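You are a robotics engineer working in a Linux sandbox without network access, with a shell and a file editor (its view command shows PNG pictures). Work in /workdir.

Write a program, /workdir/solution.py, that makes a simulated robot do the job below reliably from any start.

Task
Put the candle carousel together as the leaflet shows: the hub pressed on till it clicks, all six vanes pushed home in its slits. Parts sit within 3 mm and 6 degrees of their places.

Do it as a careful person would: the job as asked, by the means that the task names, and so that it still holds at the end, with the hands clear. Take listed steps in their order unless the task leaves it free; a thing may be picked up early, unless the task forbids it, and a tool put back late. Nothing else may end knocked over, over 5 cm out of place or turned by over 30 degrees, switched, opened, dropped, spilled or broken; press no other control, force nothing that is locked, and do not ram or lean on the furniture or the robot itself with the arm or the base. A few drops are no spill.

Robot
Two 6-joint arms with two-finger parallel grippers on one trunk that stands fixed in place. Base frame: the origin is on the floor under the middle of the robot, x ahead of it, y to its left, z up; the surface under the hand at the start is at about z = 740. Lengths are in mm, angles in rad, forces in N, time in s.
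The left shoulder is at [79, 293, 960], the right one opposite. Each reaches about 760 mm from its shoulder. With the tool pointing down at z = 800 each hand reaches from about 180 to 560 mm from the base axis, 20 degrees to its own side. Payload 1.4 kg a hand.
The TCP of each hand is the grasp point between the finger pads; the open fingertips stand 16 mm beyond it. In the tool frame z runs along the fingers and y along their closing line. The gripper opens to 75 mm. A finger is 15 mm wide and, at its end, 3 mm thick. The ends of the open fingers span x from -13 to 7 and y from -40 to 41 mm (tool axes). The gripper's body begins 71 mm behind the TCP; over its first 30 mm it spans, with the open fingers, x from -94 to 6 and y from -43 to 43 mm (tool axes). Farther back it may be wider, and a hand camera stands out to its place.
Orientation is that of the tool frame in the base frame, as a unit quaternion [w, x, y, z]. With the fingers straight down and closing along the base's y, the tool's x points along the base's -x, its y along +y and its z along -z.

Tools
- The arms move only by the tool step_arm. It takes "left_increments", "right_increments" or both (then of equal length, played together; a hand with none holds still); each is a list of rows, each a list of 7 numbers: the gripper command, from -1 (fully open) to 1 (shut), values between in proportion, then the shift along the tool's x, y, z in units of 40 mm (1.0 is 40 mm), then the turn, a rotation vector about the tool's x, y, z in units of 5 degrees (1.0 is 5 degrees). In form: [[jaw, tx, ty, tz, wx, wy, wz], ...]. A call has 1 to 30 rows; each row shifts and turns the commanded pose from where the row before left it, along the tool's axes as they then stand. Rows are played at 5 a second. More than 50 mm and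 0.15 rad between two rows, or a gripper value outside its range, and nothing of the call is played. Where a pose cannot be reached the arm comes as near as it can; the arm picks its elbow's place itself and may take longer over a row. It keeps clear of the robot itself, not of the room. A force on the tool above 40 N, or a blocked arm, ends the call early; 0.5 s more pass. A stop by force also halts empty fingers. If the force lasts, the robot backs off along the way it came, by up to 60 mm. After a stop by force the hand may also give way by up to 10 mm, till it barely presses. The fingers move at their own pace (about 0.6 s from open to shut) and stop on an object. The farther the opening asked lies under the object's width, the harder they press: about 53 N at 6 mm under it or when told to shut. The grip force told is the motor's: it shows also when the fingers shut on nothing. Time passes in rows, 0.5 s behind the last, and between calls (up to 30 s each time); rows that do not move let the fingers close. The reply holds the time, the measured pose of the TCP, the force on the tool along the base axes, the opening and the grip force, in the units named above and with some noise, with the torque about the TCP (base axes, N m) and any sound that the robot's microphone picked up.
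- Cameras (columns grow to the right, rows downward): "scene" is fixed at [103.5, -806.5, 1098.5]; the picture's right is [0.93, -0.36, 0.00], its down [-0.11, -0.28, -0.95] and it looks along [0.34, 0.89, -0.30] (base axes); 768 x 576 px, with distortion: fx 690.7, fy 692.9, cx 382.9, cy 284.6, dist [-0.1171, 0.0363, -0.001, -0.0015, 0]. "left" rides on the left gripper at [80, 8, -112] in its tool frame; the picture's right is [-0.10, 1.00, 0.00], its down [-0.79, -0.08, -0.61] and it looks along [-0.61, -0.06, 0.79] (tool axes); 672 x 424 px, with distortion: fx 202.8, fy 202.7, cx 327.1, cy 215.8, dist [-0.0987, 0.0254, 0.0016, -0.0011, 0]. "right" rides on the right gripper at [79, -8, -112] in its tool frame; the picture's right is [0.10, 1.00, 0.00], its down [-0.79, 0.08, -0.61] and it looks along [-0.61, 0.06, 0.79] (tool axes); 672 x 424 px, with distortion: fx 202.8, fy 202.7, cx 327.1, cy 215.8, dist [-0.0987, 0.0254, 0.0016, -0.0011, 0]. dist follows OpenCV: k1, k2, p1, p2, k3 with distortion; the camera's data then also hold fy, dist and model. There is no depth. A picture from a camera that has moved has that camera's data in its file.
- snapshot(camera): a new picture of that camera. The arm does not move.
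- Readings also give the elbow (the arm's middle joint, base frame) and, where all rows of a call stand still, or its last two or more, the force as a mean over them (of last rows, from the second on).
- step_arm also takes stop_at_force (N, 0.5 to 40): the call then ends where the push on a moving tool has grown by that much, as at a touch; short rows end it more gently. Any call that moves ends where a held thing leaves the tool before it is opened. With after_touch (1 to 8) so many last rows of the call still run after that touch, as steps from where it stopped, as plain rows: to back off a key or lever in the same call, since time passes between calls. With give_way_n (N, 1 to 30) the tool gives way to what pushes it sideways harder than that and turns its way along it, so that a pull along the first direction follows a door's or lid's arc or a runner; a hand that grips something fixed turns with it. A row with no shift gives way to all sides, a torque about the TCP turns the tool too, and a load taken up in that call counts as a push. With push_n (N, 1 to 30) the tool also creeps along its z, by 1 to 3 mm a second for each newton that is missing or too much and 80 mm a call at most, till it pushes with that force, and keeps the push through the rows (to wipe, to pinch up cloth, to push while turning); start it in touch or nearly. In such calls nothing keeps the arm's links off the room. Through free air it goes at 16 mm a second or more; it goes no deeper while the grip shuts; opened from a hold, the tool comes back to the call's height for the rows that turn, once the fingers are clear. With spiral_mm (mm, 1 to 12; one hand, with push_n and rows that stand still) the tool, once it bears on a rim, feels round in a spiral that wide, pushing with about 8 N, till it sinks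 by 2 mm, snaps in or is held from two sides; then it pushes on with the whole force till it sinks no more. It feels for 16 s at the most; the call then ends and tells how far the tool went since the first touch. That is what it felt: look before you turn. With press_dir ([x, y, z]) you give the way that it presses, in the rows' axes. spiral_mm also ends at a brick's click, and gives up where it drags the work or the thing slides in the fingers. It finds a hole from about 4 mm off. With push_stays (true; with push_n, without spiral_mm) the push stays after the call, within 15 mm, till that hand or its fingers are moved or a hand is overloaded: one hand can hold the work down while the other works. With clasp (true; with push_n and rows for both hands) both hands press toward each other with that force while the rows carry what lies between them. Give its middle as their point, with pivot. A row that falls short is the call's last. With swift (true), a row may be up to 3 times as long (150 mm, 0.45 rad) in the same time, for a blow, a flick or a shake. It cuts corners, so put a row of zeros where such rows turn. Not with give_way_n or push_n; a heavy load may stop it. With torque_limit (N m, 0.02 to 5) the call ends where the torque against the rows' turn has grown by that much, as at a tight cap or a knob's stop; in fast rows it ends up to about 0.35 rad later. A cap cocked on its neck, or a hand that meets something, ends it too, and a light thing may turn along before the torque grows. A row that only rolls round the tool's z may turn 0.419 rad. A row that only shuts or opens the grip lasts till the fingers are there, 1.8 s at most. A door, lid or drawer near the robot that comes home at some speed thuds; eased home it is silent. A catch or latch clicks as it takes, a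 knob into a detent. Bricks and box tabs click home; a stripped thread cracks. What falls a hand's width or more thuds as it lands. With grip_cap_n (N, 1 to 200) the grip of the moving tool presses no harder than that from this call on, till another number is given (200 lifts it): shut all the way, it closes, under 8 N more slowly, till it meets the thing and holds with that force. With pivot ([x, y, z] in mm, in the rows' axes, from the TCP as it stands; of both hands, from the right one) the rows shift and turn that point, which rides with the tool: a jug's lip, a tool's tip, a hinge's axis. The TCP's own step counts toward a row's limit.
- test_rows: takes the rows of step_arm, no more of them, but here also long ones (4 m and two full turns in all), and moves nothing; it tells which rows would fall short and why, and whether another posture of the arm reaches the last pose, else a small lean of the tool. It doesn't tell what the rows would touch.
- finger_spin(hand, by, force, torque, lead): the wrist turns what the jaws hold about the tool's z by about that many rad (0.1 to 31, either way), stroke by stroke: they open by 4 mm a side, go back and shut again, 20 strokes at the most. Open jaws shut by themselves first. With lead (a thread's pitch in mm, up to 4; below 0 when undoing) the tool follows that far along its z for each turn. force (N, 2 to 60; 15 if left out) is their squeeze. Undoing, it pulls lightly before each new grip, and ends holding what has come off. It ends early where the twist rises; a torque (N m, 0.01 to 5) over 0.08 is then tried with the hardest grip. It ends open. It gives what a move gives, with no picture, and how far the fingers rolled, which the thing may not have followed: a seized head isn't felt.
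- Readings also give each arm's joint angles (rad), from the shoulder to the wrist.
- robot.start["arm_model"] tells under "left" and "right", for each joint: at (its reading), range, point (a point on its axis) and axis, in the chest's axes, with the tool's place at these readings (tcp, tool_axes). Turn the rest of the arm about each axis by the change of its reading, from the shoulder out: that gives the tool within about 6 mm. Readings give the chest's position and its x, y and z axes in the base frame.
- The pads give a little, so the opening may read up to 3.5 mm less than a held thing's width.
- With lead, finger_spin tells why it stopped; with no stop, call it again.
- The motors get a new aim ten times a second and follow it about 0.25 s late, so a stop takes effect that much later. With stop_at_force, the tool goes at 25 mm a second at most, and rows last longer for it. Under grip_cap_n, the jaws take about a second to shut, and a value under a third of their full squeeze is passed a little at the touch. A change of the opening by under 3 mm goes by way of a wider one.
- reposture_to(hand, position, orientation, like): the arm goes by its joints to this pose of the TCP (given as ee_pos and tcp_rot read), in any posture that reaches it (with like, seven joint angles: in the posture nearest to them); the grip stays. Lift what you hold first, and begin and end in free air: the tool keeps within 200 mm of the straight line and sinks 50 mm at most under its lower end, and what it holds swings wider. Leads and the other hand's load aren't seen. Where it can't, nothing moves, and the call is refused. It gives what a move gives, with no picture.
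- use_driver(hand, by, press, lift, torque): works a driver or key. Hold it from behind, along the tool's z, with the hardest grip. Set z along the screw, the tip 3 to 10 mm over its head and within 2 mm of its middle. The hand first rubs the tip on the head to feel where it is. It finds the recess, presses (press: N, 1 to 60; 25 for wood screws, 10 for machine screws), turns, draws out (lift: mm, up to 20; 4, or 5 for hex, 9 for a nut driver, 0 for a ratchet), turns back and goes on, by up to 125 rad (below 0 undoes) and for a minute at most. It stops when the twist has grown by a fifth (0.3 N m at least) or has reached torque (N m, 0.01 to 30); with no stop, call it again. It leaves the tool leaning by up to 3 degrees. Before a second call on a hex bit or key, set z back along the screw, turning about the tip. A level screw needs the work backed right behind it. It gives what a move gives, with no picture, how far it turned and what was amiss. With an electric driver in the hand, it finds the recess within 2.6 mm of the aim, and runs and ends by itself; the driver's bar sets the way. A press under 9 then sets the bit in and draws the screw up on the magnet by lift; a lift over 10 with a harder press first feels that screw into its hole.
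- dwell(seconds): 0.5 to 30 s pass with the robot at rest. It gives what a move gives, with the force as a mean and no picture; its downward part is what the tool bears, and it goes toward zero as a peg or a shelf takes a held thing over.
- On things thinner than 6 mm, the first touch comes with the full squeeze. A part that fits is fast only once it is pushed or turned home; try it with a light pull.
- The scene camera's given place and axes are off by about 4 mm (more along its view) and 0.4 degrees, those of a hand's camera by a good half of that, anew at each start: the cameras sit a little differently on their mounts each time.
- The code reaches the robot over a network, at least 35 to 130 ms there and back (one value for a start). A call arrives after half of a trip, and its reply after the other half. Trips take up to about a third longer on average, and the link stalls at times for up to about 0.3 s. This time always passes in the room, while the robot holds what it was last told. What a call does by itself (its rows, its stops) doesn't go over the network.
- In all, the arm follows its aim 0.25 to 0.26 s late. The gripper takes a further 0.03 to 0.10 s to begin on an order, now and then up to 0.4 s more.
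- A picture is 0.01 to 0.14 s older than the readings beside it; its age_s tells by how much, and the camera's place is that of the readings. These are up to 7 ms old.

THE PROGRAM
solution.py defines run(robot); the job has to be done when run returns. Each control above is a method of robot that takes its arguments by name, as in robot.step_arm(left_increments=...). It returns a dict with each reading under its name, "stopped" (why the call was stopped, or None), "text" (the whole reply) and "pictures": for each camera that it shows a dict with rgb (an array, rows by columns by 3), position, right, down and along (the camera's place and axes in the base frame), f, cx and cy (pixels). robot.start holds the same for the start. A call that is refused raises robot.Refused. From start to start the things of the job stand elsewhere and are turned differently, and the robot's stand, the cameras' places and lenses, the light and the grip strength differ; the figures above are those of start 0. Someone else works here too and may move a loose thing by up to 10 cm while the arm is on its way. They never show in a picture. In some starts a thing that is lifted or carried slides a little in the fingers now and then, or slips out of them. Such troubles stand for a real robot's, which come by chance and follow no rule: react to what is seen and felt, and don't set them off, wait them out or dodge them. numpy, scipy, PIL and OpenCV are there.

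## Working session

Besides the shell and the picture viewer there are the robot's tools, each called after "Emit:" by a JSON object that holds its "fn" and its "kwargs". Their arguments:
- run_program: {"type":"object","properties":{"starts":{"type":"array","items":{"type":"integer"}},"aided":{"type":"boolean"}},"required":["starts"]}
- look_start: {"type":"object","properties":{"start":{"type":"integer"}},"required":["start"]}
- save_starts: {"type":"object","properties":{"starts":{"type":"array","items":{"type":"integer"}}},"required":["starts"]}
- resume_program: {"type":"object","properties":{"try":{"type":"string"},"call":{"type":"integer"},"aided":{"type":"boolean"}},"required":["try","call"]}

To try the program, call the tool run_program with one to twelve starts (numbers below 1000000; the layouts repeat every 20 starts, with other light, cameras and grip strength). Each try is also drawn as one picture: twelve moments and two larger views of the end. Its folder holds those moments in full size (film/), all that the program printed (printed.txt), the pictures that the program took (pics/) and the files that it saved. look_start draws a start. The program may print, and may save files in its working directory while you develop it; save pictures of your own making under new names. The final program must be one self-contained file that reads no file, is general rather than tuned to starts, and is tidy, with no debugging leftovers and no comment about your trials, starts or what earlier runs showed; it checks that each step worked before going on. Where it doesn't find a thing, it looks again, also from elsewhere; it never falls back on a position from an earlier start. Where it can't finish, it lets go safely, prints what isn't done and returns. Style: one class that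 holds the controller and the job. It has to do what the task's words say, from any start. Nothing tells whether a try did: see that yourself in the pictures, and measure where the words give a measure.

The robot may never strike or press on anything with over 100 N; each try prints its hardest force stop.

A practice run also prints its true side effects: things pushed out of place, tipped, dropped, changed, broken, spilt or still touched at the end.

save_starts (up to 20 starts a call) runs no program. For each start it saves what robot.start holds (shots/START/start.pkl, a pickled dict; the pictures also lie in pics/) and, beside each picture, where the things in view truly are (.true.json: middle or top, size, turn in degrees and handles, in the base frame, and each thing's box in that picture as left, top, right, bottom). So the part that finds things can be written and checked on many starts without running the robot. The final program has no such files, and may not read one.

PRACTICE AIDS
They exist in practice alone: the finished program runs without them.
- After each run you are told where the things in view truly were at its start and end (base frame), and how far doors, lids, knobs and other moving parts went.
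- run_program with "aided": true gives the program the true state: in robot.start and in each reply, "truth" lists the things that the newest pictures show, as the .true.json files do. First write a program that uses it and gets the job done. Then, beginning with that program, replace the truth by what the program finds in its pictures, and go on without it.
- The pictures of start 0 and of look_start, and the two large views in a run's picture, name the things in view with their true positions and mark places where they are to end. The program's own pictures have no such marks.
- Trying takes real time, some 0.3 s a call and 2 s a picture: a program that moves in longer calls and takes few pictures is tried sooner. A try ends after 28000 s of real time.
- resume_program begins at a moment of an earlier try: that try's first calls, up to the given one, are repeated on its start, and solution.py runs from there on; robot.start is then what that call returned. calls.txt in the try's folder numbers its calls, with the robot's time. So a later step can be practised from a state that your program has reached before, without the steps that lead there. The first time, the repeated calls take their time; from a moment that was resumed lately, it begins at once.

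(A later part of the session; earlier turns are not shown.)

View /workdir/v/m.png

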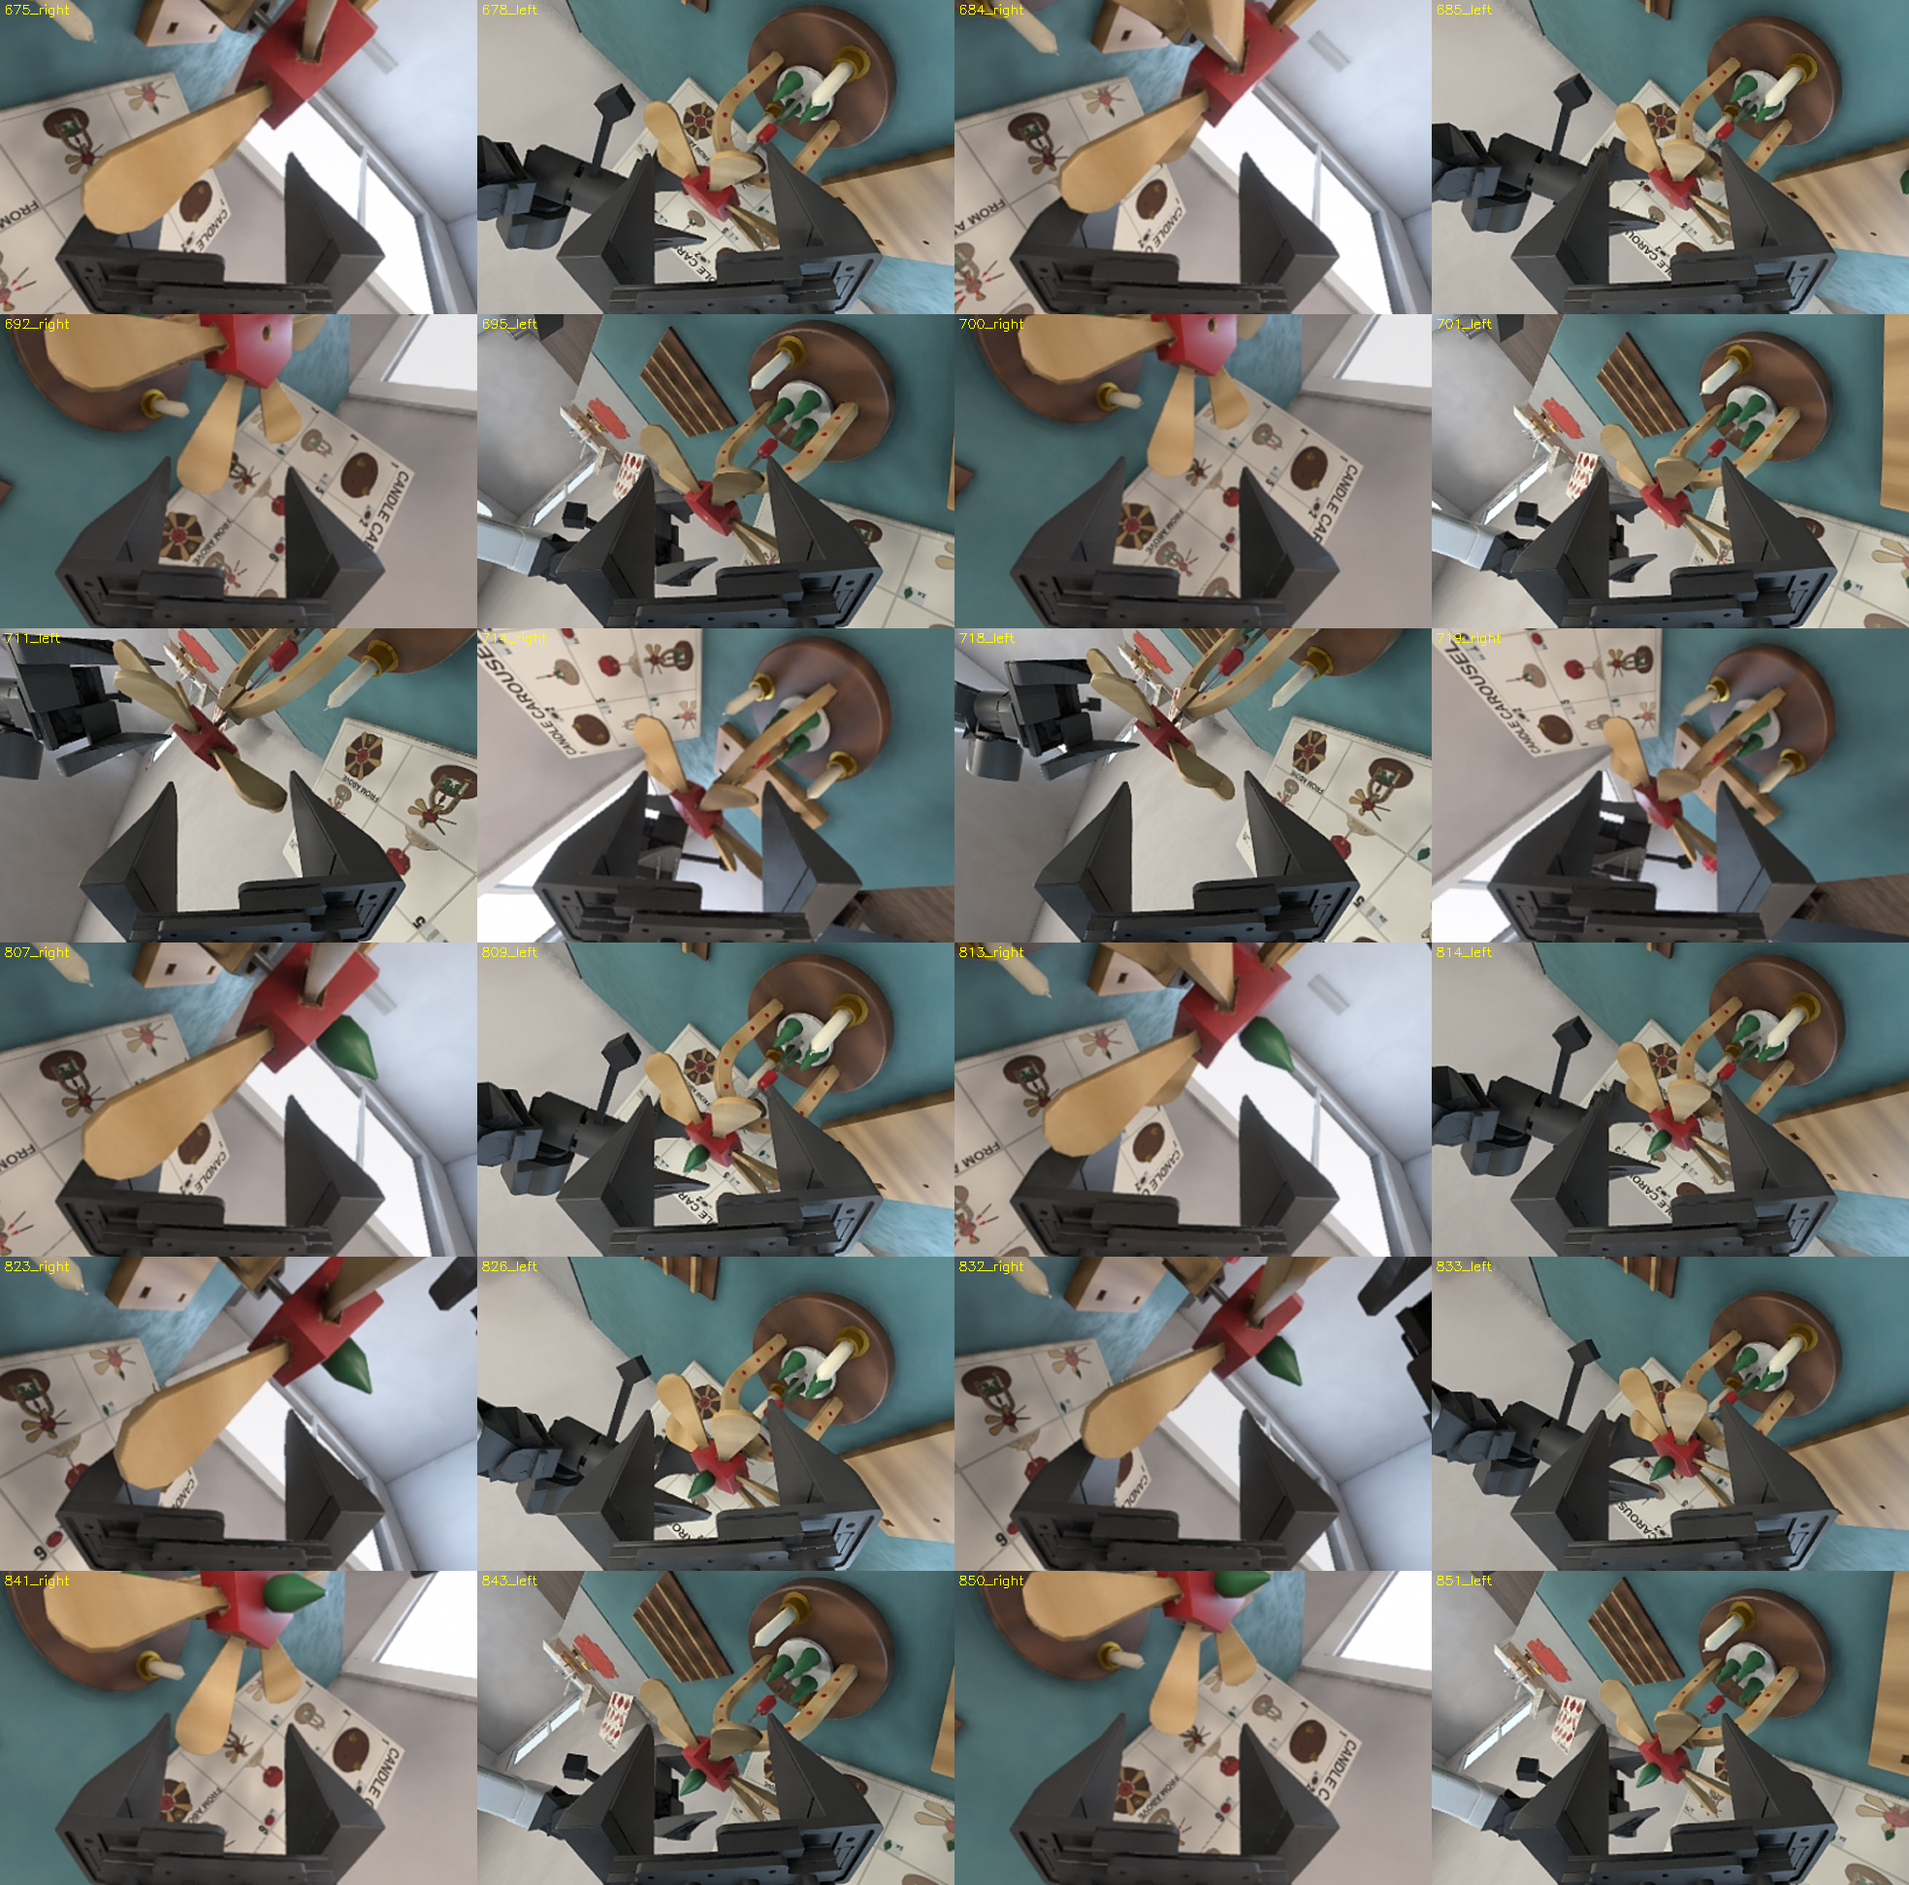

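Emit:
{"fn": "save_starts", "kwargs": {"starts": [198,196]}}

```text
shots/198: start.pkl, pics/000_scene.true.json, pics/000_right.true.json, pics/000_left.true.json
shots/196: start.pkl, pics/000_scene.true.json, pics/000_right.true.json, pics/000_left.true.json
```

```bash
cd /workdir && for d in runs/024_*; do echo $d; grep -h "after.*droop" $d/log.txt | sed 's/hub\[[^]]*\]//' | cut -c1-330; done; cat dev/ops.py
```

```text
runs/024_start182
[755 t1035]   after -167/0 +1/27/53 +1/28/54 +1/27/52 +0/29/52 +2/27/53 +2/27/54 | 1:1.8/1.2/4.8(+1) 2:0.5/0.7/4.3(+1) 3:0.4/0.4/4.5(+2) 4:0.7/-0.6/4.1(+2) 5:0.8/2.4/4.5(+0) 6:0.5/1.0/4.0(+1) droop [4.6 3.9 3.9 3.  5.1 3.9]
runs/024_start183
[785 t1084]   after -107/0 +2/26/53 +3/27/53 +1/28/52 +2/27/53 +1/27/53 +3/26/54 | 1:0.7/0.1/4.4(+2) 2:0.5/-0.5/4.1(+3) 3:0.1/1.3/4.3(+1) 4:0.8/0.9/4.4(+2) 5:1.1/2.1/4.2(+1) 6:0.7/-0.1/4.1(+3) droop [3.6 3.1 4.3 4.1 4.7 3.3]
runs/024_start184
[771 t1065]   after -167/0 +3/26/54 +2/27/53 +1/28/52 +1/28/52 +4/25/53 +2/27/53 | 1:0.7/1.0/4.3(+2) 2:0.5/0.3/4.1(+3) 3:0.2/1.8/4.7(+2) 4:0.4/-1.3/4.1(+4) 5:1.0/2.4/4.3(+1) 6:0.5/1.6/3.9(+1) droop [4.1 3.5 4.9 2.6 4.9 4.1]
runs/024_start185
[743 t1004]   after -106/0 +2/26/53 +1/27/53 +1/27/54 +3/26/54 +1/28/53 +0/28/52 | 1:0.6/0.1/4.3(+2) 2:0.5/1.9/4.2(+0) 3:0.6/1.7/4.4(+1) 4:0.4/-1.0/4.4(+3) 5:0.5/0.7/4.2(+1) 6:0.4/1.0/4.1(+1) droop [3.6 4.5 4.6 3.  3.8 4. ]
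runs/024_start186
[776 t1086]   after -108/0 +4/26/53 +3/27/52 +1/28/53 +4/25/54 +2/27/54 +2/27/53 | 1:0.6/-0.7/4.0(+4) 2:0.6/0.8/3.9(+2) 3:0.5/0.9/4.2(+2) 4:0.8/-0.9/4.4(+4) 5:0.2/1.6/4.2(+1) 6:0.6/0.5/4.1(+3) droop [2.8 3.7 3.9 3.  4.4 3.7]
runs/024_start187
[846 t1142]   after -107/0 +2/27/53 +1/28/53 +1/28/53 +3/27/53 +1/28/52 +1/28/53 | 1:0.9/1.4/4.3(+2) 2:0.6/1.7/4.1(+1) 3:0.6/2.5/4.2(+1) 4:0.5/-0.1/4.0(+3) 5:0.0/2.6/3.9(+1) 6:0.6/2.2/4.1(+1) droop [4.3 4.3 4.9 3.2 4.7 4.6]
runs/024_start188
[669 t950]   after -46/0 +3/27/53 +2/27/54 +4/25/53 +1/28/53 +2/27/53 +3/26/53 | 1:1.2/-0.7/4.3(+3) 2:0.7/0.4/4.2(+2) 3:0.6/2.1/4.5(+1) 4:0.7/-1.6/4.3(+4) 5:1.8/1.5/4.5(+2) 6:0.9/0.3/3.8(+3) droop [3.1 3.6 4.8 2.6 4.6 3.3]
runs/024_start189
[695 t944]   after -47/0 +1/28/53 +1/28/53 +2/27/53 +0/28/53 +1/27/52 +2/26/53 | 1:0.8/-0.5/4.0(+2) 2:0.6/1.0/4.2(+1) 3:0.4/2.1/4.4(+0) 4:0.9/-0.0/4.3(+2) 5:1.6/1.7/4.7(+1) 6:0.6/1.3/4.0(+1) droop [3.  4.  4.8 3.5 4.9 4.1]
runs/024_start190
[782 t1038]   after -108/0 +2/27/53 +1/28/54 +1/28/53 +2/28/52 +1/28/52 +0/28/52 | 1:1.0/1.1/4.1(+2) 2:0.7/2.5/4.0(+0) 3:0.5/2.3/4.1(+1) 4:0.6/1.2/4.0(+2) 5:0.0/2.3/3.7(+1) 6:0.5/2.1/3.8(+1) droop [4.  4.8 4.7 3.9 4.3 4.3]
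runs/024_start191
[839 t1201]   after 131/0 +0/29/53 +1/28/53 +3/26/53 +2/26/53 +1/27/53 +4/25/52 | 1:0.8/-0.3/4.4(+3) 2:0.6/1.7/4.1(+1) 3:0.4/2.8/4.4(+0) 4:0.4/-1.8/4.1(+4) 5:0.2/1.5/4.2(+1) 6:0.5/0.9/3.9(+2) droop [3.4 4.3 5.2 2.3 4.3 3.7]
[962 t1405]   after 136/0 +1/28/54 +3/26/53 +3/26/53 +2/27/52 +2/27/52 +4/25/53 | 1:0.8/-1.7/3.9(+3) 2:0.7/-0.8/4.1(+3) 3:0.5/1.7/4.4(+1) 4:0.3/-1.7/4.1(+4) 5:-0.4/0.3/4.1(+2) 6:0.3/0.3/3.6(+2) droop [2.2 2.9 4.6 2.3 3.5 3.2]
import glob,re,sys,numpy as np
for d in sorted(glob.glob('runs/'+sys.argv[1])):
    cur=None; out=''; base=None
    for l in open(d+'/log.txt'):
        if '=====' in l: cur=l.split('=====')[1].split()
        if 'TROUBLE' in l: out+=' !'+l.split('TROUBLE')[1].strip()[4:22]
        m=re.search(r'hub\[ *(\d+) +(-?\d+) +(\d+)\](-?\d+)/(\d+)',l)
        if not m: continue
        p=np.array(m.groups(),int); v=''.join(x for x in re.findall(r' ([+-]\d+)/\d+/\d+',l.split('|')[0])[-6:])
        tag=l.split(']',1)[1].split()[0]
        if base is None: base=p.copy(); out+=f' {p[:2]}'
        if tag in ('after','t1','released'):
            out+=f"{chr(10)+'   ' if cur[0] in ('turn',) else ''} {cur[0][:2]}({p[0]-base[0]:+d},{p[1]-base[1]:+d}{'' if p[2]==923 else ',z%d'%p[2]}|{p[4]})"+(v if cur[0]!='squeeze' else '')
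    print(d[-3:],out)
```

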